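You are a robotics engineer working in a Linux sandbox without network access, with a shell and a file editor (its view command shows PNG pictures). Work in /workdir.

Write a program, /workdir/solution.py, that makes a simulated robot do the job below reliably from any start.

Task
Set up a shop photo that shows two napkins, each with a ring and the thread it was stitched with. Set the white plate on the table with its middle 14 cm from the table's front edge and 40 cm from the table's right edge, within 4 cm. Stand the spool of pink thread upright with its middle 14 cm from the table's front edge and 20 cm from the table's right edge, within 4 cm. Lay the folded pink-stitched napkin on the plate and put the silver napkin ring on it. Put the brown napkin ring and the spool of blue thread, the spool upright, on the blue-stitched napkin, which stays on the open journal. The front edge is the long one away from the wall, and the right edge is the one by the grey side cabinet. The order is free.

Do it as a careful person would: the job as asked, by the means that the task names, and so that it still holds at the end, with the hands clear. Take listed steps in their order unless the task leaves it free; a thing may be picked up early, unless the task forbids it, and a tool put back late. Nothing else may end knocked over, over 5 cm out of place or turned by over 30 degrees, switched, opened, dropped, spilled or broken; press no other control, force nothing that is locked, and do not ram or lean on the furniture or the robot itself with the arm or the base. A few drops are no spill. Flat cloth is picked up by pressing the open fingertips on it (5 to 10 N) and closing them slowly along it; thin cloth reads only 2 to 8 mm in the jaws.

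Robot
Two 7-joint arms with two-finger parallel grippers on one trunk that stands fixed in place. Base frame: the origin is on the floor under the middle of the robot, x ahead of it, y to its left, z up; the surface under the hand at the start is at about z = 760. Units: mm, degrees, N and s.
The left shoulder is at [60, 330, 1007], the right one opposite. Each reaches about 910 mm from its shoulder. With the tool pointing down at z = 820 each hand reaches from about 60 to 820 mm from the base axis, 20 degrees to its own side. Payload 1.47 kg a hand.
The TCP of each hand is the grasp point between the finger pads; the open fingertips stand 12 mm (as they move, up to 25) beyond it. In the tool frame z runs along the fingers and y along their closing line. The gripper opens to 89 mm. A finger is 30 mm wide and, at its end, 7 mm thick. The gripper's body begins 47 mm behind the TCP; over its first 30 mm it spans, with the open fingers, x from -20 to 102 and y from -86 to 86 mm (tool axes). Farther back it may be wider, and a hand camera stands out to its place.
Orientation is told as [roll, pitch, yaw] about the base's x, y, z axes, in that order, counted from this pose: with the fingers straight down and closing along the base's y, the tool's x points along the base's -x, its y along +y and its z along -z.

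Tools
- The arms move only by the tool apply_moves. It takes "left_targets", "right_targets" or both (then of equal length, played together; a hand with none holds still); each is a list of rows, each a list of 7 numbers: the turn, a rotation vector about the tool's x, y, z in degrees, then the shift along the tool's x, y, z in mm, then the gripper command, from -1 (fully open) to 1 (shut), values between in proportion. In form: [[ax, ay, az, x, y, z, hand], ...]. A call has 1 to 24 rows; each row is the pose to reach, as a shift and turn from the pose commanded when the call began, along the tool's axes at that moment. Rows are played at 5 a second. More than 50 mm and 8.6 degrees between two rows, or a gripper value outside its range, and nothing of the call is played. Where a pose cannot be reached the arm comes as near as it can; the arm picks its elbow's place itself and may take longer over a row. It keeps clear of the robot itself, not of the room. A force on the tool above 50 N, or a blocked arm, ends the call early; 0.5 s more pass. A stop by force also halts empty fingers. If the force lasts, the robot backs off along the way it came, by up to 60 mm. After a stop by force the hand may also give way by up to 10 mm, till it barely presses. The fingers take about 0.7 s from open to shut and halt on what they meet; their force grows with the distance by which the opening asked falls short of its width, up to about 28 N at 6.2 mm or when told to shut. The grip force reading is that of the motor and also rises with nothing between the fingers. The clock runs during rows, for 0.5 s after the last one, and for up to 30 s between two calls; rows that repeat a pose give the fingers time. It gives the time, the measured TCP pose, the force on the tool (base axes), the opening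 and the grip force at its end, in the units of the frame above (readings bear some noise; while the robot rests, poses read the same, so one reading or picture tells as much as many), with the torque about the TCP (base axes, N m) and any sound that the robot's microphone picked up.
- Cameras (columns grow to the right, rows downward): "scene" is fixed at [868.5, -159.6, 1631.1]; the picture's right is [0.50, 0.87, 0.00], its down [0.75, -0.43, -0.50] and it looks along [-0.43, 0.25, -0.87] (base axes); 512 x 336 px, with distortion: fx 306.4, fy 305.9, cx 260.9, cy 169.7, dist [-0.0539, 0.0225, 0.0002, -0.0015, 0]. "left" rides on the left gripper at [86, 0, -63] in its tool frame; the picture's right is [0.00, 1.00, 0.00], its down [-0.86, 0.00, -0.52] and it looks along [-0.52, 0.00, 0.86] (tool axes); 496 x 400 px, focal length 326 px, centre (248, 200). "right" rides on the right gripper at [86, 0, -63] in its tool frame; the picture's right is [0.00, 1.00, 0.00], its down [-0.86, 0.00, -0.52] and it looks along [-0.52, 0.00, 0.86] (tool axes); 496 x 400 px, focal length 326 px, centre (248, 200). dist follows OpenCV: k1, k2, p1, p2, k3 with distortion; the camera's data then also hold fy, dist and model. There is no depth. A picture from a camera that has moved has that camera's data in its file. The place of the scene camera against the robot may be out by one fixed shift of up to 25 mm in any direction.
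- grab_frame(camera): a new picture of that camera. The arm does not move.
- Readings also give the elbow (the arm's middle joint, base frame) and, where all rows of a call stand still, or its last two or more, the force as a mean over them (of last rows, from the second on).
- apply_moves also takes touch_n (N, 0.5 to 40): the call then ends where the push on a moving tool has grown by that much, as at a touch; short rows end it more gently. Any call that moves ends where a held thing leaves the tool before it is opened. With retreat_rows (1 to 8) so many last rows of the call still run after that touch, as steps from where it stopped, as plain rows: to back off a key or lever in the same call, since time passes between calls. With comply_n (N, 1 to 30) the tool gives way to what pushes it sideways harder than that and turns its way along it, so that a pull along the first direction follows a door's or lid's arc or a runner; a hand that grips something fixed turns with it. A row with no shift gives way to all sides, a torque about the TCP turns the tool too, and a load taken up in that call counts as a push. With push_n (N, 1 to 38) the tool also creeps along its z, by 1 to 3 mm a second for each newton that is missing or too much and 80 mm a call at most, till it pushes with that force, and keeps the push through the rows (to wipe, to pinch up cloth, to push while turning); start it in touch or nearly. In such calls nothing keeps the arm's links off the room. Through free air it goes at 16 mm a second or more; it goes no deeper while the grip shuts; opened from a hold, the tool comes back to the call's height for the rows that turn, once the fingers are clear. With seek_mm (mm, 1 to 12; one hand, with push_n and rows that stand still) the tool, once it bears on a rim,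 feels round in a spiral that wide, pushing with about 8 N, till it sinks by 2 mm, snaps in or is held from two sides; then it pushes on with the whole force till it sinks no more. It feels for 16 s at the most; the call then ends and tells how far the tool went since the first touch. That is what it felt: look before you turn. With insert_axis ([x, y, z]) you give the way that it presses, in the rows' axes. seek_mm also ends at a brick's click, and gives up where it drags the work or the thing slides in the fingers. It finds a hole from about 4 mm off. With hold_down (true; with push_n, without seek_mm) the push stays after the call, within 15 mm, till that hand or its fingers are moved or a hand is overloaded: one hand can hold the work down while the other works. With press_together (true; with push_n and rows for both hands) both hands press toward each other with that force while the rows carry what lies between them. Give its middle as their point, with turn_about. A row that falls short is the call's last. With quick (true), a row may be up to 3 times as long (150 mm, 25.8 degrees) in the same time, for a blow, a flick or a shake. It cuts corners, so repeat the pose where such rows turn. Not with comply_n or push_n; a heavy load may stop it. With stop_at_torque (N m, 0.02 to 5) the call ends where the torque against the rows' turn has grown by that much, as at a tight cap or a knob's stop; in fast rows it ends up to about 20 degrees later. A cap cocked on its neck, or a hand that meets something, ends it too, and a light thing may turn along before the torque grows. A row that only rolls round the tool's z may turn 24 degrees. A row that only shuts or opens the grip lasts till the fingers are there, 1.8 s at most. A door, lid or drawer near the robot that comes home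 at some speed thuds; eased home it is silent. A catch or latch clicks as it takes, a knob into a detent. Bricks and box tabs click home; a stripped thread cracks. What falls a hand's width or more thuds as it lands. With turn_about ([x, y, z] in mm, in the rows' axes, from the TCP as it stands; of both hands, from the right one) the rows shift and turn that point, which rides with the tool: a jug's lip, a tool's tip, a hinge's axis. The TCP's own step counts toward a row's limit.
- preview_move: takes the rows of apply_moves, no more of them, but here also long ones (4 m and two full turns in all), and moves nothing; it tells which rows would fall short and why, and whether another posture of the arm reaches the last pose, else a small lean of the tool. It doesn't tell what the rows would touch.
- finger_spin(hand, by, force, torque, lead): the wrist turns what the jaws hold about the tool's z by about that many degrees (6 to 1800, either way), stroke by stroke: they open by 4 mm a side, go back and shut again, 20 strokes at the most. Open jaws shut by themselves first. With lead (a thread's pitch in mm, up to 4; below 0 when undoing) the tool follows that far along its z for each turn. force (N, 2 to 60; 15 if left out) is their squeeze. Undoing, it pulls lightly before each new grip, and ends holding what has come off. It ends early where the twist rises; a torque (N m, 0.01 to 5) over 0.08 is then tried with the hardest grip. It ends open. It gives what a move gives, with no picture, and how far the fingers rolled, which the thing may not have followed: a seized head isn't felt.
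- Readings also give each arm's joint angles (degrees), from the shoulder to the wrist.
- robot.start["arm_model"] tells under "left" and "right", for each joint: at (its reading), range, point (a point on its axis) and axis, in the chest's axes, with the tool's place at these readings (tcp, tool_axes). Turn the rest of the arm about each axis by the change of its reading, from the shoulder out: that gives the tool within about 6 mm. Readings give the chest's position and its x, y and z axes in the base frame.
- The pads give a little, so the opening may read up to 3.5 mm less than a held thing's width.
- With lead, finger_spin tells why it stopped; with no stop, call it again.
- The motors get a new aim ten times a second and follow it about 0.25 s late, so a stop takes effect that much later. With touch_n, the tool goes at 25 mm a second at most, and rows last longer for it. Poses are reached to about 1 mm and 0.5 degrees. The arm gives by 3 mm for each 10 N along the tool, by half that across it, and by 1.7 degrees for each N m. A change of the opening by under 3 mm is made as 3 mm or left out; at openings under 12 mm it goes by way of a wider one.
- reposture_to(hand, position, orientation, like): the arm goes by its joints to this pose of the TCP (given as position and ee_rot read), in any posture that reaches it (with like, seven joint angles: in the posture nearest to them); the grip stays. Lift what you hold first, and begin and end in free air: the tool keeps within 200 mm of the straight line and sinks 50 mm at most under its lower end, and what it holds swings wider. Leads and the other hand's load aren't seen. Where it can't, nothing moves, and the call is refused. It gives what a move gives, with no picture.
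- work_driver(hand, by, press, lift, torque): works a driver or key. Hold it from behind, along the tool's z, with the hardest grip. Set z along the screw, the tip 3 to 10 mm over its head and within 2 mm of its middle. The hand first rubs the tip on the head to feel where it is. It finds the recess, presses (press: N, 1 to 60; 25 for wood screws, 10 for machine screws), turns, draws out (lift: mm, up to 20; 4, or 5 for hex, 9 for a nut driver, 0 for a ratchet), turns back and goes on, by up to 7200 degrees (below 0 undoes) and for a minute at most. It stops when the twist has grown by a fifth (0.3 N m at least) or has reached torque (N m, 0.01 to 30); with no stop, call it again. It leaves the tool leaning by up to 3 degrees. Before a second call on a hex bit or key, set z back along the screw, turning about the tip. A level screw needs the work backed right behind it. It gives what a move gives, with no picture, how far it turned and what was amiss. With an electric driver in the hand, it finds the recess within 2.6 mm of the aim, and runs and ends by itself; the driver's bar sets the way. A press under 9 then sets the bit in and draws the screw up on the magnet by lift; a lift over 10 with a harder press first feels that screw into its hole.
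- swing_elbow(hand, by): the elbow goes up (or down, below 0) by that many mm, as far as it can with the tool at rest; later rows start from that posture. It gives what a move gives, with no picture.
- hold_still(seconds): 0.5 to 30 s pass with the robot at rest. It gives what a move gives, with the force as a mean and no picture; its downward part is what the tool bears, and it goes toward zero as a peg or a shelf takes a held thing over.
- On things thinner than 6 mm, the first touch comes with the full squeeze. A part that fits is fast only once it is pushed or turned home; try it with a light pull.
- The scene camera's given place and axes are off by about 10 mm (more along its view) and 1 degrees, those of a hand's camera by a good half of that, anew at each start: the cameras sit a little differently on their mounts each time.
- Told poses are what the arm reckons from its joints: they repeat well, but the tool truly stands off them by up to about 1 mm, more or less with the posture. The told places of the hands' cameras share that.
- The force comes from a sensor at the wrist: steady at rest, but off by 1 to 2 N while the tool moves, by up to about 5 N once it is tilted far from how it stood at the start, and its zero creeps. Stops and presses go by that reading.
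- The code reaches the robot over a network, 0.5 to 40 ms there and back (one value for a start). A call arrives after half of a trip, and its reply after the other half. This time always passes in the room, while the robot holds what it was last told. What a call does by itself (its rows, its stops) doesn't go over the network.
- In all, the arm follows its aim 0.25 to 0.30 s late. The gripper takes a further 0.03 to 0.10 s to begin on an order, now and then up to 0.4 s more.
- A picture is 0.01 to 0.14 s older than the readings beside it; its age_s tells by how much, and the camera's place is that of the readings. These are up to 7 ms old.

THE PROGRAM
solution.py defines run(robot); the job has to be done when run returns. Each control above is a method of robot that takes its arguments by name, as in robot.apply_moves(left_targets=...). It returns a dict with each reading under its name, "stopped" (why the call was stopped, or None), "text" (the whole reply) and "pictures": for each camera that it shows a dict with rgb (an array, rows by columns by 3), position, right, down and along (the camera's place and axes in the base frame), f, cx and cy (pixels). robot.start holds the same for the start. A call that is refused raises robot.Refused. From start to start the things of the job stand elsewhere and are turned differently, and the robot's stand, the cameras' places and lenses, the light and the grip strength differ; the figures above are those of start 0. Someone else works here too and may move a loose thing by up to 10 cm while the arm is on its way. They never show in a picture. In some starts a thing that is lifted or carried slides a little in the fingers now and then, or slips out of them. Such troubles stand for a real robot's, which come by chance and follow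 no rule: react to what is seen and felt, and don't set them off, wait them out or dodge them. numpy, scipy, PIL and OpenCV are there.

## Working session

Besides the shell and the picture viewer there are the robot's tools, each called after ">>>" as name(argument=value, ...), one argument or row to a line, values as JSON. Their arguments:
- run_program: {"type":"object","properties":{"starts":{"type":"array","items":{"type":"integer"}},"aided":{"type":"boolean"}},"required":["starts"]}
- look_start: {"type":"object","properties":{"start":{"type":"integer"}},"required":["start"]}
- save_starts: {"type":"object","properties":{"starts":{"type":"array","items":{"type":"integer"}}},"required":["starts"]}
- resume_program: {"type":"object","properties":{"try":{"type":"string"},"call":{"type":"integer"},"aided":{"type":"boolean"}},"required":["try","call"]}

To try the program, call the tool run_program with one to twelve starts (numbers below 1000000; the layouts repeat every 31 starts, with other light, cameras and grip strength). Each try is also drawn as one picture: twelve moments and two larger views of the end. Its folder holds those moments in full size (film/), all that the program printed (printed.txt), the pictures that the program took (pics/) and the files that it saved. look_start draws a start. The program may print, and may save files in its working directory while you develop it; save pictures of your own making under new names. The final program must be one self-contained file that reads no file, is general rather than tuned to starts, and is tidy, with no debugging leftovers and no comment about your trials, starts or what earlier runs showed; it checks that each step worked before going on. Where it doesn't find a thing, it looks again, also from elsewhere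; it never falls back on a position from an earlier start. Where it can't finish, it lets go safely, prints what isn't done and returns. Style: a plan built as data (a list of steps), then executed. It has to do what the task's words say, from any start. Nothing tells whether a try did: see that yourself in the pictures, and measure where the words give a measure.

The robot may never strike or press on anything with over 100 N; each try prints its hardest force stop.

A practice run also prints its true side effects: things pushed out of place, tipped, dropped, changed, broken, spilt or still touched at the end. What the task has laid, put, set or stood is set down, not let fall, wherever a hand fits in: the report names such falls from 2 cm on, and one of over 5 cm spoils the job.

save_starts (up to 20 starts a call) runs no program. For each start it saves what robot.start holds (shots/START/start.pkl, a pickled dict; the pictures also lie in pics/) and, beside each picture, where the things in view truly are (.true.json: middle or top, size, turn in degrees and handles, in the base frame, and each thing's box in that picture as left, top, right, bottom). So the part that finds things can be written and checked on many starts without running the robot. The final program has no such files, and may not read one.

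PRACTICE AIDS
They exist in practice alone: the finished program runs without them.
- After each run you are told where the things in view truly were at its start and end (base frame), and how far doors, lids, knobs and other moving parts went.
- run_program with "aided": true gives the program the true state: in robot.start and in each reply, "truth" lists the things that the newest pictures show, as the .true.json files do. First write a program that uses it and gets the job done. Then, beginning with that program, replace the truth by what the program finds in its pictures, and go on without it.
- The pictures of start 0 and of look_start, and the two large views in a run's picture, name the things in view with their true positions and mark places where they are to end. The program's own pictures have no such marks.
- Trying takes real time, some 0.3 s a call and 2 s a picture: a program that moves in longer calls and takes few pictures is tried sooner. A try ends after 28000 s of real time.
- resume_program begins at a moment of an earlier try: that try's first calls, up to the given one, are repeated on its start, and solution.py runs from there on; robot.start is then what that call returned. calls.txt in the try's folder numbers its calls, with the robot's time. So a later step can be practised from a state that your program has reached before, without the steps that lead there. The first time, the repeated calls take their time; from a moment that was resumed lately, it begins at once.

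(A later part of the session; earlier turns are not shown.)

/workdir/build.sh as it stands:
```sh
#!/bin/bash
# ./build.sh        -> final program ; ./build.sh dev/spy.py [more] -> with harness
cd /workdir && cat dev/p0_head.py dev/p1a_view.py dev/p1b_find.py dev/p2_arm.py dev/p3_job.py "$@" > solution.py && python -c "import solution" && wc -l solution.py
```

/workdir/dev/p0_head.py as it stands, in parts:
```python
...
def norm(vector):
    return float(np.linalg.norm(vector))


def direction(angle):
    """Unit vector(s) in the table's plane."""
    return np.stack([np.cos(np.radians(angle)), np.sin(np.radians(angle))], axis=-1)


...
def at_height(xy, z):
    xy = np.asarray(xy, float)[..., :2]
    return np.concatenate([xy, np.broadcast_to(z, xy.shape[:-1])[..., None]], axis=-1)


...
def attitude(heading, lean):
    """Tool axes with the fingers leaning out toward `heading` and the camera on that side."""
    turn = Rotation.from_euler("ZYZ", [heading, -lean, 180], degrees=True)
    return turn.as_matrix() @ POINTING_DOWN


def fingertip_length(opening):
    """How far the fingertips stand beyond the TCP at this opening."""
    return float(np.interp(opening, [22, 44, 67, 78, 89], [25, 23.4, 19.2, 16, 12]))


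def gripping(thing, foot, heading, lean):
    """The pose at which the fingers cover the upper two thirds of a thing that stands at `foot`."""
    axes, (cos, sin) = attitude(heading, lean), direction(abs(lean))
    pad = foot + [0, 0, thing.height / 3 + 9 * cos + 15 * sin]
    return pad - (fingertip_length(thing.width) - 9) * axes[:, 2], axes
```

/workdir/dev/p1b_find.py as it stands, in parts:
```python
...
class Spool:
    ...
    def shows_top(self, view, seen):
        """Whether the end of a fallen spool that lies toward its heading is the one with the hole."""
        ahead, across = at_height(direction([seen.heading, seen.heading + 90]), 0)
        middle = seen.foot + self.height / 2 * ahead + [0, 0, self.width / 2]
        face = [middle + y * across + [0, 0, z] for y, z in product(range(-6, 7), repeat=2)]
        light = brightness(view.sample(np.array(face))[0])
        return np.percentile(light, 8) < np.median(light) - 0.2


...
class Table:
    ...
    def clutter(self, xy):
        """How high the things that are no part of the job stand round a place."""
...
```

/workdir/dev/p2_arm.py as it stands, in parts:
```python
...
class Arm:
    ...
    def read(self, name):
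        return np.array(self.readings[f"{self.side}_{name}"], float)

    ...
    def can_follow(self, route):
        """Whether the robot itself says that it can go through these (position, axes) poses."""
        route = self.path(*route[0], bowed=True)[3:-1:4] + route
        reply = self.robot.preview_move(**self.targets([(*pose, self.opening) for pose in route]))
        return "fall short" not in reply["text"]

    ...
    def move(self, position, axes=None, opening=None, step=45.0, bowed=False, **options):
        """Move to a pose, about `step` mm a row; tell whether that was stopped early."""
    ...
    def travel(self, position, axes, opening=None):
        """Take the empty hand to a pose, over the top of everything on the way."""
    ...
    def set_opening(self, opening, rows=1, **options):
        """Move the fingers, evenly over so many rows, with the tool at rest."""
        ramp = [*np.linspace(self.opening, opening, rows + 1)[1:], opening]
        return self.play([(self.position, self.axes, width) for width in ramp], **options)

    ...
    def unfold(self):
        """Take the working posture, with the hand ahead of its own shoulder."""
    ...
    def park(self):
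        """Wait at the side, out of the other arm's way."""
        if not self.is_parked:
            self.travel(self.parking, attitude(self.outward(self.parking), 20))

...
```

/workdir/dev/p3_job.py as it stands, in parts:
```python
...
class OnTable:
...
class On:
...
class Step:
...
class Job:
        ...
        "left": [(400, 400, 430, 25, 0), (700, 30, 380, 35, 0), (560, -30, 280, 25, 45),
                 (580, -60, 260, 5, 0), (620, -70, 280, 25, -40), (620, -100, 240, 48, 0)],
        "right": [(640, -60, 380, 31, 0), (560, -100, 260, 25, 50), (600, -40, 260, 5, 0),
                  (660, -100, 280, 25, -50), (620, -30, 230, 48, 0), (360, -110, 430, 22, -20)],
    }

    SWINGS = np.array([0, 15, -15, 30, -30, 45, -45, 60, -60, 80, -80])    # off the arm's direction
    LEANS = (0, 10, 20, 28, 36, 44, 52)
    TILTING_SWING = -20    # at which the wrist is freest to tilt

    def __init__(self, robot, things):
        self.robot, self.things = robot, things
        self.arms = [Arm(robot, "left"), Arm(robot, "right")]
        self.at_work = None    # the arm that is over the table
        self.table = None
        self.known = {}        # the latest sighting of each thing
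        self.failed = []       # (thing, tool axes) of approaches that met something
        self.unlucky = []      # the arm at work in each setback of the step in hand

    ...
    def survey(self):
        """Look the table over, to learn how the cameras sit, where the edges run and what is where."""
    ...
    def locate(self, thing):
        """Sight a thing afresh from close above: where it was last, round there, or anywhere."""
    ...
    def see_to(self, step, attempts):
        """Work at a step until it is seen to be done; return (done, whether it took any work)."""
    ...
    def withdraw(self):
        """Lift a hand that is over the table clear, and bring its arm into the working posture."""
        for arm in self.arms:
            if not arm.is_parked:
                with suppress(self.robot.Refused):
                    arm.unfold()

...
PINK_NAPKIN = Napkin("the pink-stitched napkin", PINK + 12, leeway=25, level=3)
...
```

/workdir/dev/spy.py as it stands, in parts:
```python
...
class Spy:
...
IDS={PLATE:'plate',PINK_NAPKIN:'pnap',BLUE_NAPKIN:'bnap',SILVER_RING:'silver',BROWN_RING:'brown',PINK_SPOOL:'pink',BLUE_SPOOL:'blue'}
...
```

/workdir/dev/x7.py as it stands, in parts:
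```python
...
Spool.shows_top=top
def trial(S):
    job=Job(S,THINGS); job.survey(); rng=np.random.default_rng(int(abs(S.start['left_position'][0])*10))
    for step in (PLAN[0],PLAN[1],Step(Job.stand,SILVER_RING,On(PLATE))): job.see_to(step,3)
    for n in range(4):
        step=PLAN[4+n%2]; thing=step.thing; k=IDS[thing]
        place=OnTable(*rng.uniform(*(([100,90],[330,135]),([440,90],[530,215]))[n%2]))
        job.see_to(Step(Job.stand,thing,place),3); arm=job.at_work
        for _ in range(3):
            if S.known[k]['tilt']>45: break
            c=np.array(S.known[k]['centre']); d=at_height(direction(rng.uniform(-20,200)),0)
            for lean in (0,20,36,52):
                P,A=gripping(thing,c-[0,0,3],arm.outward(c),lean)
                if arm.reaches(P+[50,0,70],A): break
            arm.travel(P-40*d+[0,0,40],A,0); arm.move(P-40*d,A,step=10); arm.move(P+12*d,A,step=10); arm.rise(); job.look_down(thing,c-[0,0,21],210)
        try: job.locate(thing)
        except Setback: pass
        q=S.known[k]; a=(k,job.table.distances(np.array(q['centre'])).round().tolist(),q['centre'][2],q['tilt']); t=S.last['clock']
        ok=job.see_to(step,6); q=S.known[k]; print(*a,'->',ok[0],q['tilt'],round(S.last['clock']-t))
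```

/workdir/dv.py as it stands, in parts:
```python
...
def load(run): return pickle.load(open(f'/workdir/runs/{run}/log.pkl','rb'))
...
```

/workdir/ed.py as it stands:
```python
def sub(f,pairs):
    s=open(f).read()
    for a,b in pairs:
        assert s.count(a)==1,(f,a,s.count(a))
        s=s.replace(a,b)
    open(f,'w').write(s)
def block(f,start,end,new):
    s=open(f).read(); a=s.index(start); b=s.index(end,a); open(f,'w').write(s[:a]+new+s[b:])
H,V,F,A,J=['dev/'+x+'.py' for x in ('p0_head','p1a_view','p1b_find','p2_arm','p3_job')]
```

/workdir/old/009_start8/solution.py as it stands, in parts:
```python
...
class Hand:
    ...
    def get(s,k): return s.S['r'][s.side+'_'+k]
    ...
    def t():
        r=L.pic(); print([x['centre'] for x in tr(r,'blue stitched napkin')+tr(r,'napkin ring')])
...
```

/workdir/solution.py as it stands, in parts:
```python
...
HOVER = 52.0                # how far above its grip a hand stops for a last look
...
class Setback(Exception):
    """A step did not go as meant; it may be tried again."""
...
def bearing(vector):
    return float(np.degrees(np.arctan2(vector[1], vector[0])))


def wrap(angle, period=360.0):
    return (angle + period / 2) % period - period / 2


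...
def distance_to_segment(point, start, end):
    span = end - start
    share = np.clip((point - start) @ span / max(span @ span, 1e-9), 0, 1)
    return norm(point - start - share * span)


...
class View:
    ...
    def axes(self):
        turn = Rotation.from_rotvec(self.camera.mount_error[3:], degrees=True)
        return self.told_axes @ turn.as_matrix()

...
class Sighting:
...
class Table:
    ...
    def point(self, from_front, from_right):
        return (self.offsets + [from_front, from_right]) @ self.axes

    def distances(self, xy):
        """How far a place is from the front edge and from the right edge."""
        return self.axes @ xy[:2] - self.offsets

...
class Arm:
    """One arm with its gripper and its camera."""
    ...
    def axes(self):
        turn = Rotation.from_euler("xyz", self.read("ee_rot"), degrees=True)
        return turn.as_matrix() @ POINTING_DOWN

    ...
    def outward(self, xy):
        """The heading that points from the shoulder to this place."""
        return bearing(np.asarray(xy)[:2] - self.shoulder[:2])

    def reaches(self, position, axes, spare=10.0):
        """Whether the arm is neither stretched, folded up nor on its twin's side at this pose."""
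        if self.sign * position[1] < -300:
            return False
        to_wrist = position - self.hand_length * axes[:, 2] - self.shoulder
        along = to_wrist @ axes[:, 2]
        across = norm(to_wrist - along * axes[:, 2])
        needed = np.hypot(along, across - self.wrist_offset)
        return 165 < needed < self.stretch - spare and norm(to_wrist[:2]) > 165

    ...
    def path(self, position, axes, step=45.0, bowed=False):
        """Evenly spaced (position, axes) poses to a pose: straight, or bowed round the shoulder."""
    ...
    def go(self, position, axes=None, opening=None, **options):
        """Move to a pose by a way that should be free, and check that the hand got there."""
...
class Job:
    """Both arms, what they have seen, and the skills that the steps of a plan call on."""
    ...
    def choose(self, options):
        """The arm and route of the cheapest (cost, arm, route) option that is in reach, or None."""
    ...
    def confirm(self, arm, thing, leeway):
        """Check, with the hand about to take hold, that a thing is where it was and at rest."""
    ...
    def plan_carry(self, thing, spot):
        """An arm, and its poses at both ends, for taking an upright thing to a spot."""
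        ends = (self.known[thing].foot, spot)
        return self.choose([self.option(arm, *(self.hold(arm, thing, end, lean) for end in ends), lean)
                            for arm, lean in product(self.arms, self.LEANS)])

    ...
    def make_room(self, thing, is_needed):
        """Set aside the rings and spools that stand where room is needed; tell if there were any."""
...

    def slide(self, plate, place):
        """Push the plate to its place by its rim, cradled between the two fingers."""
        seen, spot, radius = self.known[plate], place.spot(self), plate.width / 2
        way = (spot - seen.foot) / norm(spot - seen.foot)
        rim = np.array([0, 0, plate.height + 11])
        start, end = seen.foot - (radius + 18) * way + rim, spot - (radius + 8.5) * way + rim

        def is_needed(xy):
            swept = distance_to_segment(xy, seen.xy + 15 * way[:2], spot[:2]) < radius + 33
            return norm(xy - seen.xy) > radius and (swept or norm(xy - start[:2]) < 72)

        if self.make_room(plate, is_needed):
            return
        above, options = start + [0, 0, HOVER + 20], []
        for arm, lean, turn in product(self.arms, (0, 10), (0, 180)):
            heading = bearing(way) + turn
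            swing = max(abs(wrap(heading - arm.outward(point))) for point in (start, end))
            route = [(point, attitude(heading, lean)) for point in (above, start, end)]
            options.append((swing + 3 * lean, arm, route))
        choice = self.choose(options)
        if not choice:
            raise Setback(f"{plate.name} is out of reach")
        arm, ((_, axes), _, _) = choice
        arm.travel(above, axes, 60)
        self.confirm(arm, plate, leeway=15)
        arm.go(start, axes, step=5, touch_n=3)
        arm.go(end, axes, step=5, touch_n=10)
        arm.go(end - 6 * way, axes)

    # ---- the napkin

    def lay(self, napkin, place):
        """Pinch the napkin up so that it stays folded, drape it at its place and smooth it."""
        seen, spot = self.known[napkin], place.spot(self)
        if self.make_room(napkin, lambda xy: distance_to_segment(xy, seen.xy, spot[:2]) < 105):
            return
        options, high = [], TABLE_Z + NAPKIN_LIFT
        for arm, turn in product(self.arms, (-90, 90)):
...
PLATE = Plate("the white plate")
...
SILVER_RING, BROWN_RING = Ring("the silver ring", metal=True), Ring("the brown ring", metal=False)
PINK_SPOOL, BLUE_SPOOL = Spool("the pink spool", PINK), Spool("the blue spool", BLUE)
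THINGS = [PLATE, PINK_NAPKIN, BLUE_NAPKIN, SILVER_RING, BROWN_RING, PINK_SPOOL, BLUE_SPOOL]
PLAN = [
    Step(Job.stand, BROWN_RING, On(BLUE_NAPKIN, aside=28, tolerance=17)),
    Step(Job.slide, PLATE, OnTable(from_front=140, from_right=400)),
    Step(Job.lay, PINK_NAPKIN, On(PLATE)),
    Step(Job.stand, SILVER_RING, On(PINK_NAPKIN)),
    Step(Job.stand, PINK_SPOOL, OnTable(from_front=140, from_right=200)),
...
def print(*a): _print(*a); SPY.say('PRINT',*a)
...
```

```bash
cd /workdir && ./build.sh && python - <<'EOF'
import pickle,numpy as np
from solution import *
class R: start=pickle.load(open('shots/0/start.pkl','rb'))
a=Arm(R,'left'); print(a.shoulder,a.stretch,a.hand_length,a.wrist_offset)
m=R.start['arm_model']['left']
for k,v in m.items(): print(k,np.round(v,2).tolist() if not isinstance(v,str) else v)
import json,glob
P=[]
for s in range(31):
    for f in glob.glob(f'shots/{s}/pics/*.true.json'):
        d=json.load(open(f)); L=d if isinstance(d,list) else d.get('things',d)
        p=[t for t in L if t['name']=='white plate']; n=[t for t in L if t['name']=='pink stitched napkin']
        if p and n: P.append((s,p[0]['centre'][:2],(np.array(n[0]['centre'][:2])-[0,260]).tolist())); break
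print([(s,int(p[0]),int(p[1]),int(g[0]),int(g[1])) for s,p,g in P])
EOF
```

```text
1227 solution.py
[  59.9  330.  1007.1] 648.9242297112476 246.84587000000005 75.93466374461732
at [65.98, -21.1, -43.49, 114.0, -14.46, 81.94, -153.45]
range [[-175.0, 175.0], [-116.0, 118.0], [-175.0, 175.0], [-3.0, 181.0], [-175.0, 175.0], [-95.0, 178.0], [-175.0, 175.0]]
point [[60.0, 330.0, 0.0], [60.0, 330.0, 0.0], [17.1, 426.3, 273.4], [64.5, 408.6, 287.1], [386.0, 269.6, 313.1], [386.0, 269.6, 313.1], [453.9, 235.6, 216.0]]
axis [[0.0, 0.0, -1.0], [0.91, 0.41, 0.0], [0.15, -0.33, -0.93], [0.4, 0.88, -0.25], [-0.89, 0.44, 0.14], [0.45, 0.89, -0.0], [0.0, 0.0, 1.0]]Traceback (most recent call last):
  File "<stdin>", line 6, in <module>
    return _wrapfunc(a, 'round', decimals=decimals, out=out)
    return _wrapit(obj, method, *args, **kwds)
    result = getattr(arr, method)(*args, **kwds)
numpy._core._exceptions._UFuncOutputCastingError: Cannot cast ufunc 'multiply' output from dtype('float64') to dtype('bool') with casting rule 'same_kind'
```

```bash
cd /workdir && cat > dev/x8.py <<'EOF'
def run(robot):
    global SPY
    S=SPY=Spy(robot)
    L=Arm(S,'left'); R=Arm(S,'right'); R.unfold(); L.unfold(); R.park()
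    for arm in (L,R):
      for ang,z,h,lean in ((0,830,-70,0),(0,895,-70,0),(10,830,110,0),(10,895,110,0),(0,830,0,0),(0,895,0,0),(-40,830,0,0),(-40,830,-70,0),(-40,830,90,0),(0,895,0,31),(-30,850,-30,44)):
        ang*=arm.sign; h*=arm.sign
        arm.unfold(); A=attitude(h,lean); P=lambda r:at_height(arm.shoulder[:2]+r*direction(ang),z)
        r0=300+5*lean
        try: arm.travel(P(r0),A)
        except Setback as e: print('x',e)
        pv=next((r for r in range(r0,100,-10) if not arm.can_follow([(P(r),A)])),0)
        arm.move(P(130+3*lean),A,step=10)
        p,a=arm.position,arm.axes; w=p-arm.hand_length*a[:,2]-arm.shoulder; al=w@a[:,2]; ac=norm(w-al*a[:,2])
        print(arm.side,ang,z,h,lean,'preview',pv,'real',round(norm((p-arm.shoulder)[:2])),round(p[2]),'needed',round(np.hypot(al,ac-76)),round(norm(w[:2])),round(norm(a-A),2),arm.read('joint angles').round().astype(int).tolist())
        arm.move(P(r0),A,step=20)
      arm.unfold(); arm.park()
EOF
./build.sh dev/spy.py dev/x8.py; python - <<'EOF'
import json,glob,numpy as np
P=[]
for s in range(31):
    for f in glob.glob(f'/workdir/shots/{s}/pics/*.true.json'):
        d=json.load(open(f)); L=d if isinstance(d,list) else d.get('things',d)
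        p=[t for t in L if t['name']=='white plate']; n=[t for t in L if t['name']=='pink stitched napkin']
        if p and n: P.append((s,p[0]['centre'][:2],(np.array(n[0]['centre'][:2])-[0,260]).tolist())); break
print(' '.join('%d:(%d,%d)+(%d,%d)'%(s,g[0],g[1],p[0]-g[0],p[1]-g[1]) for s,p,g in P))
EOF
```

```text
1303 solution.py
0:(345,200)+(-6,-96) 1:(445,150)+(19,-83) 2:(445,200)+(-56,-74) 3:(395,151)+(-23,88) 4:(345,250)+(14,-114) 5:(445,200)+(0,-114) 6:(445,150)+(39,-98) 7:(345,250)+(-20,-83) 8:(395,200)+(-15,-97) 9:(345,150)+(-29,101) 10:(395,200)+(-24,-95) 11:(395,150)+(-10,-172) 12:(345,250)+(-26,-143) 13:(345,200)+(4,-115) 14:(345,200)+(-27,-167) 15:(445,200)+(-3,-109) 16:(395,150)+(-24,99) 17:(395,150)+(11,-117) 18:(445,200)+(0,-82) 19:(345,200)+(-7,-93) 20:(345,200)+(10,-134) 21:(395,200)+(-39,-126) 22:(445,200)+(38,-138) 23:(345,200)+(-45,-91) 24:(345,200)+(-51,-76) 25:(395,200)+(12,-94) 26:(445,250)+(22,-120) 27:(395,200)+(-30,-137) 28:(395,200)+(-12,-128) 29:(345,250)+(33,-115) 30:(395,200)+(-14,-95)
```

>>> run_program(
  starts=[22],
  aided=true,
)

```text
start 22: the program crashed; ended at 141 s after 201 calls; force stops 0; side effects: none; picture: runs/033_start22/film.png
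truly, at the start (base frame, mm): white plate middle [483.0, 62.0, 768.0], turned -171.0 degrees; table front strip top [445.0, 580.0, 760.0], turned -90.0 degrees; thread spool middle [626.0, -137.0, 783.0], turned 23.0 degrees; thread spool middle [718.0, -143.0, 783.0], turned 91.0 degrees; blue stitched napkin middle [866.0, 93.0, 785.0], its own corners [[950.0, 68.0, 783.0], [948.0, 74.0, 785.0], [944.0, 71.0, 786.0], [945.0, 69.0, 786.0]], 27% lying open; napkin ring middle [535.0, -132.0, 774.0], turned -97.0 degrees; pink stitched napkin middle [445.0, 460.0, 762.0], its own corners [[358.0, 460.0, 761.0], [361.0, 455.0, 762.0], [363.0, 458.0, 763.0], [362.0, 461.0, 763.0]], 27% lying open; napkin ring middle [349.0, -146.0, 774.0], turned -137.0 degrees; right clip lever middle [664.0, 20.0, 788.0], turned to -1.3 degrees (shut -29.0, open 20.0); binder clip middle [652.0, 11.0, 780.0], turned -52.0 degrees; left clip lever middle [662.0, 398.0, 788.0], turned to -1.4 degrees (shut -29.0, open 20.0); binder clip middle [649.0, 406.0, 780.0], turned -123.0 degrees
truly, at the end (base frame, mm): white plate middle [483.0, 62.0, 768.0], turned -171.0 degrees; table front strip top [445.0, 580.0, 760.0], turned -90.0 degrees; thread spool middle [626.0, -137.0, 783.0], turned 23.0 degrees; thread spool middle [718.0, -143.0, 783.0], turned 91.0 degrees; blue stitched napkin middle [866.0, 93.0, 785.0], its own corners [[950.0, 68.0, 783.0], [948.0, 74.0, 785.0], [944.0, 71.0, 786.0], [945.0, 69.0, 786.0]], 27% lying open; napkin ring middle [535.0, -132.0, 774.0], turned -97.0 degrees; pink stitched napkin middle [445.0, 460.0, 762.0], its own corners [[358.0, 460.0, 761.0], [361.0, 455.0, 762.0], [363.0, 458.0, 763.0], [362.0, 461.0, 763.0]], 27% lying open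; napkin ring middle [349.0, -146.0, 774.0], turned -137.0 degrees; left clip lever middle [662.0, 398.0, 788.0], turned to -1.4 degrees (shut -29.0, open 20.0); binder clip middle [649.0, 406.0, 780.0], turned -123.0 degrees; napkin box lid middle [800.0, 343.0, 808.0], turned to -0.0 degrees (shut 0.0, open 150.0); right clip lever middle [664.0, 20.0, 788.0], turned to -1.3 degrees (shut -29.0, open 20.0); red stitched napkin middle [804.0, 345.0, 786.0], its own corners [[730.0, 389.0, 786.0], [730.0, 386.0, 786.0], [734.0, 387.0, 788.0], [734.0, 390.0, 788.0]], 27% lying open; binder clip middle [652.0, 11.0, 780.0], turned -52.0 degrees; clear napkin box middle [804.0, 344.0, 795.0], turned -76.0 degrees
truly, parts that move: right clip lever turns from -29 (shut) to 20 (open) degrees: -1.3 at the start, -1.3 to -1.3 on the way, -1.3 at the end; left clip lever turns from -29 (shut) to 20 (open) degrees: -1.4 at the start, -1.4 to -1.4 on the way, -1.4 at the end; napkin box lid turns from 0 (shut) to 150 (open) degrees: -0 at the start, -0 to -0 on the way, -0 at the end; journal cover turns from 180 (shut) to 0 (open) degrees: -0 at the start, -0 to -0 on the way, -0 at the end
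left 0 830 -70 0 preview 190 real 206 830 needed 146 205 0.01 [-156, 52, 147, 177, -32, 54, -48]
left 0 895 -70 0 preview 140 real 149 895 needed 153 149 0.0 [-135, 94, 143, 174, -38, 99, -29]
left 10 830 110 0 preview 180 real 195 830 needed 138 195 0.01 [-172, 54, 154, 179, -26, 55, 117]
left 10 895 110 0 preview 140 real 147 894 needed 152 147 0.01 [-144, 96, 142, 174, -38, 100, 142]
left 0 830 0 0 preview 180 real 190 830 needed 134 191 0.01 [-164, 56, 157, 180, -24, 56, 16]
left 0 895 0 0 preview 120 real 131 894 needed 144 130 0.01 [-159, 91, 162, 178, -18, 92, 20]
left -40 830 0 0 preview 180 real 187 830 needed 131 187 0.0 [-127, 57, 160, 181, -20, 56, 54]
left -40 830 -70 0 preview 180 real 190 829 needed 133 190 0.0 [-125, 56, 157, 180, -23, 55, -14]
left -40 830 90 0 preview 180 real 191 830 needed 133 189 0.01 [-124, 56, 157, 180, -24, 56, 146]
Traceback (most recent call last):
  File "solution.py", line 1299, in run
    arm.move(P(130+3*lean),A,step=10)
    ~~~~~~~~^^^^^^^^^^^^^^^^^^^^^^^^^
  File "solution.py", line 611, in move
    if self.play(part + part[-1:], **options):
       ~~~~~~~~~^^^^^^^^^^^^^^^^^^^^^^^^^^^^^
  File "solution.py", line 597, in play
    self.readings = self.robot.apply_moves(**self.targets(poses), **options)
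                    ~~~~~~~~~~~~~~~~~~~~~~^^^^^^^^^^^^^^^^^^^^^^^^^^^^^^^^^^
  File "solution.py", line 1257, in apply_moves
    r=s.last=s.r.apply_moves(**k); h='left' if 'left_targets' in k else 'right'
             ~~~~~~~~~~~~~~~^^^^^
Refused: row 1 steps farther than a row can; nothing moved
```

```bash
cd /workdir && mv runs/033_* old/ && cat > /tmp/e.py <<'EOF'
import sys; sys.path.insert(0,'/workdir')
from ed import *
block(J,"    def slide(self, plate, place):","    # ---- the napkin",'''    def plan_push(self, plate, spot):
        """An arm and its poses for one push: straight to the spot, or else some way toward it."""
        foot, radius, options = self.known[plate].foot, plate.width / 2, []
        rim, inward = np.array([0, 0, plate.height + 11]), at_height(self.table.axes[0], 0)
        for arm, lean, turn, detour in product(self.arms, (0, 10), (0, 180), range(-60, 61, 10)):
            way = at_height(direction(bearing(spot - foot) + detour), 0)
            stop, heading = foot + (spot - foot) @ way * way, bearing(way) + turn
            start, end = foot - (radius + 18) * way + rim, stop - (radius + 8.5) * way + rim
            swing = max(abs(wrap(heading - arm.outward(point))) for point in (start, end))
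            points = (start + [0, 0, HOVER + 20], start, end)
            if abs((stop - spot) @ inward) < abs((foot - spot) @ inward) + 15:
                options.append((swing + 3 * lean + 8 * abs(detour), arm,
                                [(point, attitude(heading, lean)) for point in points]))
        return self.choose(options)

    def slide(self, plate, place):
        """Push the plate to its place by its rim, cradled between the two fingers."""
        seen, radius = self.known[plate], plate.width / 2
        choice = self.plan_push(plate, place.spot(self))
        if not choice:
            raise Setback(f"{plate.name} is out of reach")
        arm, ((above, axes), (start, _), (end, _)) = choice
        way, stop = (end - start) / norm(end - start), seen.foot + end - start

        def is_needed(xy):
            swept = distance_to_segment(xy, seen.xy + 15 * way[:2], stop[:2]) < radius + 30
            return norm(xy - seen.xy) > radius and (swept or norm(xy - start[:2]) < 72)

        if self.make_room(plate, is_needed):
            return
        arm.travel(above, axes, 60)
        self.confirm(arm, plate, leeway=15)
        arm.go(start, axes, step=5, touch_n=3)
        arm.go(end, axes, step=5, touch_n=10)
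        arm.go(end - 6 * way, axes)

''')
sub(A,[("return 165 < needed","return 160 < needed")])
EOF
python /tmp/e.py && ./build.sh && cat > t12.py <<'EOF'
"""offline planner sweep (reach model only)"""
import pickle,numpy as np,json,glob
from solution import *
class R: start=pickle.load(open('shots/0/start.pkl','rb'))
Arm.can_follow=lambda s,r:True; Arm.park=lambda s:None
rng=np.random.default_rng(0)
def truth(s):
    T={}
    for f in glob.glob(f'shots/{s}/pics/*scene*.true.json'):
        d=json.load(open(f)); L=d if isinstance(d,list) else d.get('things',d)
        for t in L: T.setdefault(t['name'],[]).append(np.array(t.get('centre',[0,0,0]),float))
    return T
bad=0;N=[]
for s in range(31):
    T=truth(s); O=T['pink stitched napkin'][0][:2]-[133,657]
    job=Job(R,THINGS); job.table=Table(np.eye(2),O); spot=PLAN[1].place.spot(job)
    for k in range(12):
        p=at_height(T['white plate'][0][:2]+(k>0)*rng.uniform(40,100)*direction(rng.uniform(0,360)),760); p0=p.copy()
        if not 70<job.table.distances(p)[0]<200: continue
        for n in range(6):
            if norm(p-spot)<18: break
            job.known[PLATE]=Sighting(p); c=job.plan_push(PLATE,spot)
            if not c: break
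            d=c[1][2][0]-c[1][1][0]; p=p+d*(1-9.5/norm(d))
        N.append(n)
        if norm(p-spot)>18 or n>2 or (k==0 and n>1): print(s,k,p0.round(),p.round(),n,spot)
print(np.bincount(N))
# where can rings / spools be taken from?
for X0,Y0 in ((205,-250),(305,-150),(305,-250)):
    job.table=Table(np.eye(2),np.array([X0+7,Y0+3.])); job.known={}
    for th,spot in ((BLUE_SPOOL,np.array([X0+550,Y0+260,785.])),(BROWN_RING,np.array([X0+566,Y0+320,785.])),(SILVER_RING,np.array([X0+147,Y0+403,768.])),(PINK_SPOOL,np.array([X0+147,Y0+203,760.]))):
        rows=[]
        for v in (20,80,140,220,300):
            r=''
            for u in range(20,720,40):
                job.known={th:Sighting(at_height(job.table.point(u,v),760))}; c=job.plan_carry(th,spot)
                r+=c[0].side[0] if c else ('h' if job.plan_carry(th,at_height([job.table.point(220,0)[0],0],760)) else '.')
            rows.append(r)
        print(X0,Y0,th.name[4:10],*rows)
EOF
python t12.py
```

```text
1234 solution.py
9 0 [316. 251. 760.] [352. 153. 760.] 2 [352. 153. 760.]
[  0 266   2]
205 -250 blue s llllllllllrrrrrrrr lllllllllllrrrrrrr llllllllllllrrrrrr lllllllllllllrrrr. rllllllllllllllll.
205 -250 brown  lllllllllllrrrrrrr lllllllllllllrrrrr lllllllllllllrrrr. lllllllllllllllrr. lllllllllllllllll.
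205 -250 silver lrrrrrrrrrrrrrrrrr lllrrrrrrrrrrrrrrr lllllrrrrrrrrrrrr. lllllllrrrrrrrrrr. llllllllllllrrrrl.
205 -250 pink s lrrrrrrrrrrrrrrrrr rrrrrrrrrrrrrlrrrr rrrrrrrrrrrrrllrrr rrrrrrrrrrrrrlllr. rrrllllllllllllll.
305 -150 blue s lllllllllllllhh... lllllllllllllhh... llllllllllllll.... lllllllllllllll... lllllllllllllll...
305 -150 brown  llllllllllllhhh... lllllllllllllhh... llllllllllllll.... lllllllllllllll... lllllllllllllll...
305 -150 silver lllllllrrrrrrrr... llllllllrrrrrrr... lllllllllrrrrr.... lllllllllllllll... lllllllllllllll...
305 -150 pink s lrrrrrrrrrrrrrr... lllrrrrrrrrrrrr... lllllrrrrrrrrr.... lllllllllllllll... lllllllllllllll...
305 -250 blue s llllllllllrrrrrr.. llllllllllllrrr... lllllllllllllrr... lllllllllllllr.... rrlllllllllllll...
305 -250 brown  lllllllllllhhhhh.. llllllllllllhhh... lllllllllllllhh... llllllllllllll.... lllllllllllllll...
305 -250 silver lrrrrrrrrrrrrrrr.. lllrrrrrrrrrrrr... lllllrrrrrrrrrr... llllllrrrrrrrr.... lllllllllllllll...
305 -250 pink s rrrrrrrrrrrrrrrr.. rrrrrrrrrrrrrrr... rrrrrrrrrrrrrrr... rrrrrrrrrrrrrr.... rrrllllllllllll...
```

```bash
cd /workdir && python - <<'EOF'
s=open('dev/x7.py').read(); s=s[:s.index('def trial(S):')]+'''def trial(S):
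    job=Job(S,THINGS); job.survey(); rng=np.random.default_rng(int(abs(S.start['left_position'][0])*10))
    for step in (PLAN[0],PLAN[1],Step(Job.stand,SILVER_RING,On(PLATE))): job.see_to(step,3)
    for n in range(4):
        step=PLAN[4+n%2]; thing=step.thing; k=IDS[thing]
        try:
            if n%2: job.see_to(Step(Job.stand,thing,OnTable(200,90)),3)
            seen=job.locate(thing)
            if seen.fallen: continue
            for _ in range(40):
                spot=OnTable(*rng.uniform(*(([130,90],[400,135]),([450,90],[545,225]))[n%2])).spot(job)
                l0,l1=(-10,50) if n%2 or rng.random()<.4 else (52,-12)
                arm=job.arms[rng.integers(2)]
                a=gripping(thing,seen.foot,arm.outward(seen.xy),l0); b=gripping(thing,spot+[0,0,job.table.clutter(spot)+8],arm.outward(spot)+rng.uniform(-50,50),l1)
                up=lambda p:(p[0]+[0,0,70],p[1])
                if norm(spot[:2]-job.known[PLAN[5-n%2].thing].xy)>110 and job.choose([(0,arm,[up(a),a,up(b),b])]): break
            arm.travel(*up(a),50); arm.go(*a,step=8); arm.set_opening(0,3); arm.go(*up(a),step=10); arm.go(*up(b),step=14); arm.go(*b,step=8); arm.set_opening(60,2); arm.go(*up(b))
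            job.known[thing]=Sighting(spot); job.withdraw(); job.locate(thing)
        except Setback as e: print('harness',e); job.withdraw()
        q=S.known[k]; a=(k,job.table.distances(np.array(q['centre'])).round().tolist(),q['centre'][2],q['tilt']); t=S.last['clock']
        ok=job.see_to(step,6); q=S.known[k]; print(*a,'->',ok[0],q['tilt'],round(S.last['clock']-t))
'''
open('dev/x9.py','w').write(s)
EOF
./build.sh dev/spy.py dev/x9.py
```

```text
1328 solution.py
```

>>> run_program(
  starts=[102,26,28],
  aided=true,
)

```text
start 102: the program ran to its end; ended at 710 s after 500 calls; force stops 0; side effects: none; picture: runs/034_start102/film.png
truly, at the start (base frame, mm): white plate middle [316.0, 251.0, 768.0], turned 153.0 degrees; table front strip top [345.0, 530.0, 760.0], turned -90.0 degrees; thread spool middle [540.0, -190.0, 783.0], turned -90.0 degrees; thread spool middle [593.0, -182.0, 783.0], turned 119.0 degrees; blue stitched napkin middle [766.0, 43.0, 785.0], its own corners [[850.0, 18.0, 783.0], [848.0, 24.0, 785.0], [844.0, 21.0, 786.0], [845.0, 19.0, 786.0]], 27% lying open; napkin ring middle [464.0, -142.0, 774.0], turned 34.0 degrees; pink stitched napkin middle [345.0, 410.0, 762.0], its own corners [[258.0, 408.0, 761.0], [261.0, 404.0, 762.0], [263.0, 408.0, 763.0], [262.0, 411.0, 763.0]], 27% lying open; napkin ring middle [291.0, -153.0, 774.0], turned -117.0 degrees; left clip lever middle [562.0, 348.0, 788.0], turned to -1.4 degrees (shut -29.0, open 20.0); right clip lever middle [564.0, -30.0, 788.0], turned to -1.3 degrees (shut -29.0, open 20.0); binder clip middle [549.0, 356.0, 780.0], turned -123.0 degrees; binder clip middle [552.0, -39.0, 780.0], turned -52.0 degrees; napkin box lid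 middle [700.0, 293.0, 808.0], turned to -0.0 degrees (shut 0.0, open 150.0); clear napkin box middle [704.0, 294.0, 795.0], turned -76.0 degrees; red stitched napkin middle [704.0, 295.0, 786.0], its own corners [[630.0, 339.0, 786.0], [630.0, 336.0, 786.0], [634.0, 337.0, 788.0], [634.0, 340.0, 788.0]], 27% lying open; art journal middle [719.0, 66.0, 775.0], turned -90.0 degrees
truly, at the end (base frame, mm): white plate middle [356.0, 151.0, 768.0], turned 151.0 degrees; table front strip top [345.0, 530.0, 760.0], turned -90.0 degrees; thread spool middle [354.0, -47.0, 781.0], turned -112.0 degrees; thread spool middle [755.0, 10.0, 807.0], turned 156.0 degrees; blue stitched napkin middle [766.0, 43.0, 785.0], its own corners [[850.0, 18.0, 783.0], [848.0, 24.0, 785.0], [844.0, 21.0, 786.0], [845.0, 19.0, 786.0]], 27% lying open; napkin ring middle [770.0, 73.0, 799.0], turned 62.0 degrees; pink stitched napkin middle [346.0, 304.0, 762.0], its own corners [[264.0, 276.0, 761.0], [267.0, 273.0, 762.0], [270.0, 273.0, 763.0], [269.0, 274.0, 763.0]], 26% lying open; napkin ring middle [355.0, 152.0, 780.0], turned -83.0 degrees; stained plastic board middle [727.0, 29.0, 767.0], turned -90.0 degrees; art journal middle [719.0, 66.0, 775.0], turned -90.0 degrees; right clip lever middle [564.0, -30.0, 788.0], turned to -1.3 degrees (shut -29.0, open 20.0); binder clip middle [552.0, -39.0, 780.0], turned -52.0 degrees; glass work board middle [766.0, 151.0, 764.0], turned -90.0 degrees; ink bottle middle [888.0, -173.0, 799.0], turned -90.0 degrees; ink bottle middle [931.0, -90.0, 799.0], turned -10.0 degrees; basket handle middle [887.0, -216.0, 835.0], turned to -0.0 degrees (shut 0.0, open 180.0)
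truly, parts that move: left clip lever turns from -29 (shut) to 20 (open) degrees: -1.4 at the start, -1.4 to -1.4 on the way, -1.4 at the end; right clip lever turns from -29 (shut) to 20 (open) degrees: -1.3 at the start, -1.3 to -1.3 on the way, -1.3 at the end; napkin box lid turns from 0 (shut) to 150 (open) degrees: -0 at the start, -0 to -0 on the way, -0 at the end; journal cover turns from 180 (shut) to 0 (open) degrees: -0 at the start, -0 to -0 on the way, -0 at the end; basket handle turns from 0 (shut) to 180 (open) degrees: -0 at the start, -0 to -0 on the way, -0 at the end
hole 0.59
pink [282.0, 136.0] 775.0 87 -> True 0 104
blue [532.0, 144.0] 789.0 0 -> True 0 47
hole 0.09
pink [336.0, 115.0] 779.0 97 -> True 0 103
blue [542.0, 181.0] 789.0 0 -> True 0 49

start 26: the program ran to its end; ended at 674 s after 496 calls; force stops 0; side effects: thread pink tipped; scrap blue tipped; scrap blue was pushed out of place; scrap grey was pushed out of place; picture: runs/034_start26/film.png
truly, at the start (base frame, mm): white plate middle [467.0, 130.0, 768.0], turned -117.0 degrees; thread spool middle [609.0, -98.0, 783.0], turned 90.0 degrees; thread spool middle [685.0, -104.0, 783.0], turned 10.0 degrees; blue stitched napkin middle [866.0, 143.0, 785.0], its own corners [[950.0, 118.0, 783.0], [948.0, 124.0, 785.0], [944.0, 121.0, 786.0], [945.0, 119.0, 786.0]], 27% lying open; napkin ring middle [548.0, -86.0, 774.0], turned 35.0 degrees; pink stitched napkin middle [445.0, 510.0, 762.0], its own corners [[358.0, 510.0, 761.0], [361.0, 505.0, 762.0], [363.0, 508.0, 763.0], [362.0, 511.0, 763.0]], 27% lying open; napkin ring middle [439.0, -79.0, 774.0], turned 109.0 degrees; right clip lever middle [664.0, 70.0, 788.0], turned to -1.3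 degrees (shut -29.0, open 20.0); binder clip middle [652.0, 61.0, 780.0], turned -52.0 degrees; left clip lever middle [662.0, 448.0, 788.0], turned to -1.4 degrees (shut -29.0, open 20.0)
truly, at the end (base frame, mm): white plate middle [452.0, 249.0, 768.0], turned -117.0 degrees; thread spool middle [512.0, -60.0, 781.0], turned 26.0 degrees; blue stitched napkin middle [866.0, 143.0, 785.0], its own corners [[950.0, 118.0, 783.0], [948.0, 124.0, 785.0], [944.0, 121.0, 786.0], [945.0, 119.0, 786.0]], 27% lying open; napkin ring middle [868.0, 171.0, 799.0], turned 64.0 degrees; pink stitched napkin middle [445.0, 510.0, 762.0], its own corners [[358.0, 510.0, 761.0], [361.0, 505.0, 762.0], [363.0, 508.0, 763.0], [362.0, 511.0, 763.0]], 27% lying open; napkin ring middle [452.0, 250.0, 780.0], turned 146.0 degrees; right clip lever middle [664.0, 70.0, 788.0], turned to -1.3 degrees (shut -29.0, open 20.0); binder clip middle [652.0, 61.0, 780.0], turned -52.0 degrees; stained plastic board middle [827.0, 129.0, 767.0], turned -90.0 degrees; art journal middle [819.0, 166.0, 775.0], turned -90.0 degrees
truly, parts that move: right clip lever turns from -29 (shut) to 20 (open) degrees: -1.3 at the start, -1.3 to -1.3 on the way, -1.3 at the end; left clip lever turns from -29 (shut) to 20 (open) degrees: -1.4 at the start, -1.4 to -1.4 on the way, -1.4 at the end; napkin box lid turns from 0 (shut) to 150 (open) degrees: -0 at the start, -0 to -0 on the way, -0 at the end; journal cover turns from 180 (shut) to 0 (open) degrees: -0 at the start, -0 to -0 on the way, -0 at the end; basket handle turns from 0 (shut) to 180 (open) degrees: -0 at the start, -0 to -0 on the way, -0 at the end
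hole 0.51
pink [246.0, 104.0] 774.0 90 -> True 0 107
blue [130.0, 111.0] 781.0 0 -> True 0 48
harness the pink spool was not found
Setback with the pink spool: the pink spool was not found
pink [398.0, -259.0] 20.0 90 -> False 90 41
EXC Traceback (most recent call last):
  File "solution.py", line 1298, in run
    try: trial(S)
         ~~~~~^^^
  File "solution.py", line 1323, in trial
    if norm(spot[:2]-job.known[PLAN[5-n%2].thing].xy)>110 and job.choose([(0,arm,[up(a),a,up(b),b])]): break
                     ~~~~~~~~~^^^^^^^^^^^^^^^^^^^
KeyError: Spool(name='the pink spool', hue=48)

start 28: the program ran to its end; ended at 377 s after 281 calls; force stops 0; side effects: thread pink tipped; thread pink on the floor; picture: runs/034_start28/film.png
truly, at the start (base frame, mm): white plate middle [383.0, 72.0, 768.0], turned -31.0 degrees; table front strip top [395.0, 580.0, 760.0], turned -90.0 degrees; thread spool middle [632.0, -150.0, 783.0], turned -166.0 degrees; thread spool middle [780.0, -175.0, 783.0], turned 137.0 degrees; blue stitched napkin middle [816.0, 93.0, 785.0], its own corners [[900.0, 68.0, 783.0], [898.0, 74.0, 785.0], [894.0, 71.0, 786.0], [895.0, 69.0, 786.0]], 27% lying open; napkin ring middle [441.0, -150.0, 774.0], turned -76.0 degrees; pink stitched napkin middle [395.0, 460.0, 762.0], its own corners [[308.0, 460.0, 761.0], [311.0, 455.0, 762.0], [313.0, 458.0, 763.0], [312.0, 461.0, 763.0]], 27% lying open; napkin ring middle [345.0, -147.0, 774.0], turned 174.0 degrees; right clip lever middle [614.0, 20.0, 788.0], turned to -1.3 degrees (shut -29.0, open 20.0); binder clip middle [602.0, 11.0, 780.0], turned -52.0 degrees; left clip lever middle [612.0, 398.0, 788.0], turned to -1.4 degrees (shut -29.0, open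 20.0); binder clip middle [599.0, 406.0, 780.0], turned -123.0 degrees; art journal middle [769.0, 116.0, 775.0], turned -90.0 degrees; napkin box lid middle [750.0, 343.0, 808.0], turned to -0.0 degrees (shut 0.0, open 150.0); stained plastic board middle [777.0, 79.0, 767.0], turned -90.0 degrees; clear napkin box middle [754.0, 344.0, 795.0], turned -76.0 degrees
truly, at the end (base frame, mm): white plate middle [402.0, 202.0, 768.0], turned -31.0 degrees; table front strip top [395.0, 580.0, 760.0], turned -90.0 degrees; thread spool middle [463.0, -109.0, 781.0], turned 154.0 degrees; blue stitched napkin middle [816.0, 93.0, 785.0], its own corners [[900.0, 68.0, 783.0], [898.0, 74.0, 785.0], [894.0, 71.0, 786.0], [895.0, 69.0, 786.0]], 27% lying open; napkin ring middle [822.0, 120.0, 799.0], turned -39.0 degrees; pink stitched napkin middle [395.0, 460.0, 762.0], its own corners [[308.0, 460.0, 761.0], [311.0, 455.0, 762.0], [313.0, 458.0, 763.0], [312.0, 461.0, 763.0]], 27% lying open; napkin ring middle [402.0, 201.0, 780.0], turned -149.0 degrees; right clip lever middle [614.0, 20.0, 788.0], turned to -1.3 degrees (shut -29.0, open 20.0); binder clip middle [602.0, 11.0, 780.0], turned -52.0 degrees; stained plastic board middle [777.0, 79.0, 767.0], turned -90.0 degrees; art journal middle [769.0, 116.0, 775.0], turned -90.0 degrees
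truly, parts that move: right clip lever turns from -29 (shut) to 20 (open) degrees: -1.3 at the start, -1.3 to -1.3 on the way, -1.3 at the end; left clip lever turns from -29 (shut) to 20 (open) degrees: -1.4 at the start, -1.4 to -1.4 on the way, -1.4 at the end; napkin box lid turns from 0 (shut) to 150 (open) degrees: -0 at the start, -0 to -0 on the way, -0 at the end; journal cover turns from 180 (shut) to 0 (open) degrees: -0 at the start, -0 to -0 on the way, -0 at the end; basket handle turns from 0 (shut) to 180 (open) degrees: -0 at the start, -0 to -0 on the way, -0 at the end
harness the pink spool was not found
Setback with the pink spool: the pink spool was not found
pink [81.0, 310.0] 14.0 90 -> False 90 38
EXC Traceback (most recent call last):
  File "solution.py", line 1298, in run
    try: trial(S)
         ~~~~~^^^
  File "solution.py", line 1323, in trial
    if norm(spot[:2]-job.known[PLAN[5-n%2].thing].xy)>110 and job.choose([(0,arm,[up(a),a,up(b),b])]): break
                     ~~~~~~~~~^^^^^^^^^^^^^^^^^^^
KeyError: Spool(name='the pink spool', hue=48)
```

```bash
cd /workdir && grep -E " slide |TRUE (pnap|plate)" runs/034_start102/log.txt | cut -c1-150 | head -30; for r in 031_start3 031_start16; do echo $r; grep -E " slide |TRUE (pnap|plate)" runs/$r/log.txt | cut -c1-130 | head -10; done
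```

```text
119.8 slide left [293.0, 363.7, 895.6] F [0.7, -0.3, 0.1] w 59.5 0.1  
120.8 slide left [293.5, 363.9, 859.8] F [0.5, -0.1, 0.0] w 59.5 0.0  
125.7 slide left [294.1, 363.8, 788.3] F [0.4, -0.2, 0.1] w 59.5 0.0  
131.0 slide left [315.9, 252.0, 788.3] F [0.0, 0.2, 0.4] w 59.5 0.1  
132.0 slide left [314.6, 258.7, 787.0] F [0.1, -0.1, 0.2] w 59.5 0.1  
   TRUE plate [316.0, 251.0, 768.0] -> [336.0, 149.0, 768.0] 0 None None
   TRUE pnap [345.0, 410.0, 762.0] -> [346.0, 303.0, 762.0] None 787.0 0.26
141.3 slide left [278.2, 641.6, 1007.7] F [0.5, -0.4, 0.2] w 88.8 0.1  
146.5 slide right [224.8, 120.7, 894.0] F [0.2, -0.2, 0.0] w 60.1 0.1  
147.4 slide right [224.9, 120.5, 860.0] F [0.7, 0.1, -0.6] w 60.1 0.1  
151.8 slide right [226.7, 120.9, 787.6] F [0.3, 0.0, -0.7] w 60.1 0.1  
153.7 slide right [252.4, 127.1, 788.2] F [-0.5, -0.5, -0.2] w 60.1 0.4  
154.7 slide right [245.9, 125.9, 787.6] F [0.3, 0.2, -0.6] w 60.1 0.0  
   TRUE plate [336.0, 149.0, 768.0] -> [356.0, 151.0, 768.0] 0 None None
031_start3
134.3 slide left [336.0, 349.8, 895.7] F [0.1, -0.1, -0.1] w 60.0 0.0  
135.3 slide left [335.4, 348.8, 860.2] F [0.0, -0.1, 0.0] w 60.0 0.0  
139.9 slide left [336.6, 350.1, 787.8] F [0.2, -0.1, -0.1] w 60.0 0.0  
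144.8 slide left [368.7, 252.5, 787.8] F [-0.6, 0.2, 0.0] w 60.0 0.1  
145.8 slide left [367.0, 257.5, 787.7] F [-0.1, -0.3, 0.0] w 60.0 0.1  
   TRUE plate [372.0, 239.0, 768.0] -> [402.0, 153.0, 768.0] 0 None None
   TRUE pnap [395.0, 411.0, 762.0] -> [434.0, 152.0, 852.0] None 888.0 0.1
   TRUE pnap [434.0, 152.0, 852.0] -> [401.0, 153.0, 769.0] None 782.0 0.26
   TRUE pnap [401.0, 153.0, 769.0] -> [396.0, 157.0, 769.0] None 781.0 0.26
031_start16
135.3 slide left [334.3, 357.5, 895.9] F [-0.1, -0.7, -0.4] w 59.6 0.1  
136.2 slide left [334.6, 356.9, 859.6] F [0.1, -0.6, 0.1] w 59.6 0.1  
141.1 slide left [334.8, 356.6, 788.3] F [-0.2, -0.8, -0.3] w 59.6 0.1  
146.5 slide left [369.9, 249.5, 787.7] F [-0.7, 0.1, 0.7] w 60.1 0.1  
147.4 slide left [368.4, 254.7, 787.8] F [-0.5, -0.9, -0.1] w 59.6 0.1  
   TRUE plate [371.0, 249.0, 768.0] -> [402.0, 149.0, 768.0] 0 None None
   TRUE pnap [395.0, 409.0, 762.0] -> [434.0, 149.0, 848.0] None 883.0 0.1
   TRUE pnap [434.0, 149.0, 848.0] -> [401.0, 149.0, 769.0] None 782.0 0.26
```

```bash
cd /workdir && mv runs/034_start26 runs/034_start28 old/ && cat > /tmp/e.py <<'EOF'
import sys; sys.path.insert(0,'/workdir')
from ed import *
sub(J,[("""        rim, inward = np.array([0, 0, plate.height + 11]), at_height(self.table.axes[0], 0)
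""","""        rim = np.array([0, 0, plate.height - 5 + fingertip_length(self.CRADLE)])    # clear of cloth
        inward = at_height(self.table.axes[0], 0)
"""),("arm.travel(above, axes, 60)","arm.travel(above, axes, self.CRADLE)"),
("    TILTING_SWING = -20    # at which the wrist is freest to tilt\n","    TILTING_SWING = -20    # at which the wrist is freest to tilt\n    CRADLE = 60.0          # the opening of the fingers as they push the plate\n")])
sub(F,[("np.median(light) - 0.2","np.median(light) - 0.28")])
EOF
python /tmp/e.py && cat > dev/x10.py <<'EOF'
def run(robot):
    global SPY
    S=SPY=Spy(robot)
    job=Job(S,THINGS); job.survey()
    for u,v in ((140,400),(120,505),(140,400),(150,505),(140,400),(100,300),(140,400)):
        ok=job.see_to(Step(Job.slide,PLATE,OnTable(u,v)),4); job.locate(PINK_NAPKIN); print(u,v,ok,S.known['plate']['centre'],S.known['pnap']['centre'],S.known['pnap']['top_z'],S.last['clock'])
    pickle.dump(S.log,open('log.pkl','wb'))
EOF
./build.sh dev/spy.py dev/x10.py; grep -h -B3 -A6 "left the tool" runs/0*/log.txt | cut -c1-170 | head -60
```

```text
1302 solution.py
56.7 lift brown left [417.7, -159.8, 851.1] F [0.1, -0.1, -0.5] w 45.2 26.5  
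pic 17 left lift brown
   TRUE brown [422.0, -165.0, 774.0] -> [422.0, -165.0, 837.0] 0 None None
58.0 over brown left [524.6, -96.8, 851.9] F [-0.3, -0.5, -0.2] w 0.0 22.4 stopped in row 4 (left hand): the held thing left the tool; the commanded pose is now the measu
SETBACK the left hand was stopped in row 4 (left hand): the held thing left the tool; the commanded pose is now the measured one
pic 18 left slipped brown
   TRUE brown [422.0, -165.0, 837.0] -> [449.0, -130.0, 774.0] 0 None None
pic 19 scene slipped brown
59.2 slipped brown left [524.6, -96.7, 895.2] F [-0.1, -0.2, 0.1] w 0.0 23.2  
60.3 slipped brown left [494.0, -69.3, 971.8] F [-0.2, -0.1, 0.2] w 88.7 0.0  
pic 20 left slipped brown
--
346.7 stand:pink right [647.3, -206.7, 800.2] F [0.7, -0.5, -0.4] w 27.2 10.6  
347.9 stand:pink right [647.3, -206.7, 800.2] F [0.9, -0.5, -0.5] w 27.2 27.0  
349.6 stand:pink right [624.1, -210.8, 842.8] F [0.8, -0.6, -0.5] w 27.2 27.3  
354.4 stand:pink right [397.3, -54.2, 844.3] F [1.0, -0.8, -0.2] w 8.8 2.7 stopped in row 21 (right hand): the held thing left the tool; the commanded pose 
356.4 stand:pink right [397.1, -54.2, 844.3] F [1.3, -1.1, -0.2] w 22.8 0.0  
358.1 stand:pink right [378.1, -70.3, 890.5] F [1.5, -0.6, -0.1] w 22.8 0.1  
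PRINT Setback with the pink spool: the right hand was stopped in row 21 (right hand): the held thing left the tool
359.1 withdraw right [378.3, -70.3, 894.4] F [0.9, -0.6, -0.4] w 22.8 0.1  
360.4 locate:pink right [400.5, -51.6, 921.6] F [0.6, -0.7, -0.3] w 88.8 0.0  
pic 73 right locate:pink
   TRUE pink [652.0, -204.0, 783.0] -> [450.0, -20.0, 774.0] 90 None None
   MISS pink
362.6 locate:pink right [435.7, -22.4, 1054.7] F [1.1, -0.8, -0.3] w 88.8 0.1  
--
281.7 stand:pink right [606.6, -151.6, 800.0] F [0.0, 0.3, 2.4] w 27.2 6.6  
282.9 stand:pink right [606.5, -151.6, 800.0] F [-0.1, 0.1, 2.6] w 27.2 26.5  
285.0 stand:pink right [576.9, -162.0, 858.8] F [-0.3, 0.3, -0.4] w 27.2 25.7  
289.2 stand:pink right [393.6, -1.8, 860.6] F [-0.2, 0.1, 0.2] w 0.0 21.6 stopped in row 19 (right hand): the held thing left the tool; the commanded pose 
291.0 stand:pink right [393.8, -1.9, 860.6] F [0.0, 0.1, 0.2] w 14.1 0.0  
292.8 stand:pink right [376.1, -19.5, 906.1] F [0.0, 0.2, 0.1] w 14.1 0.0  
PRINT Setback with the pink spool: the right hand was stopped in row 19 (right hand): the held thing left the tool
294.1 locate:pink right [347.2, -46.9, 897.5] F [0.1, 0.0, 0.0] w 88.3 0.0  
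pic 41 right locate:pink
   TRUE pink [614.0, -151.0, 783.0] -> [449.0, 1.0, 774.0] 90 None None
   MISS pink
297.1 locate:pink right [317.6, -76.7, 1032.0] F [-0.1, 0.1, 0.2] w 88.3 0.0  
pic 42 right locate:pink
```

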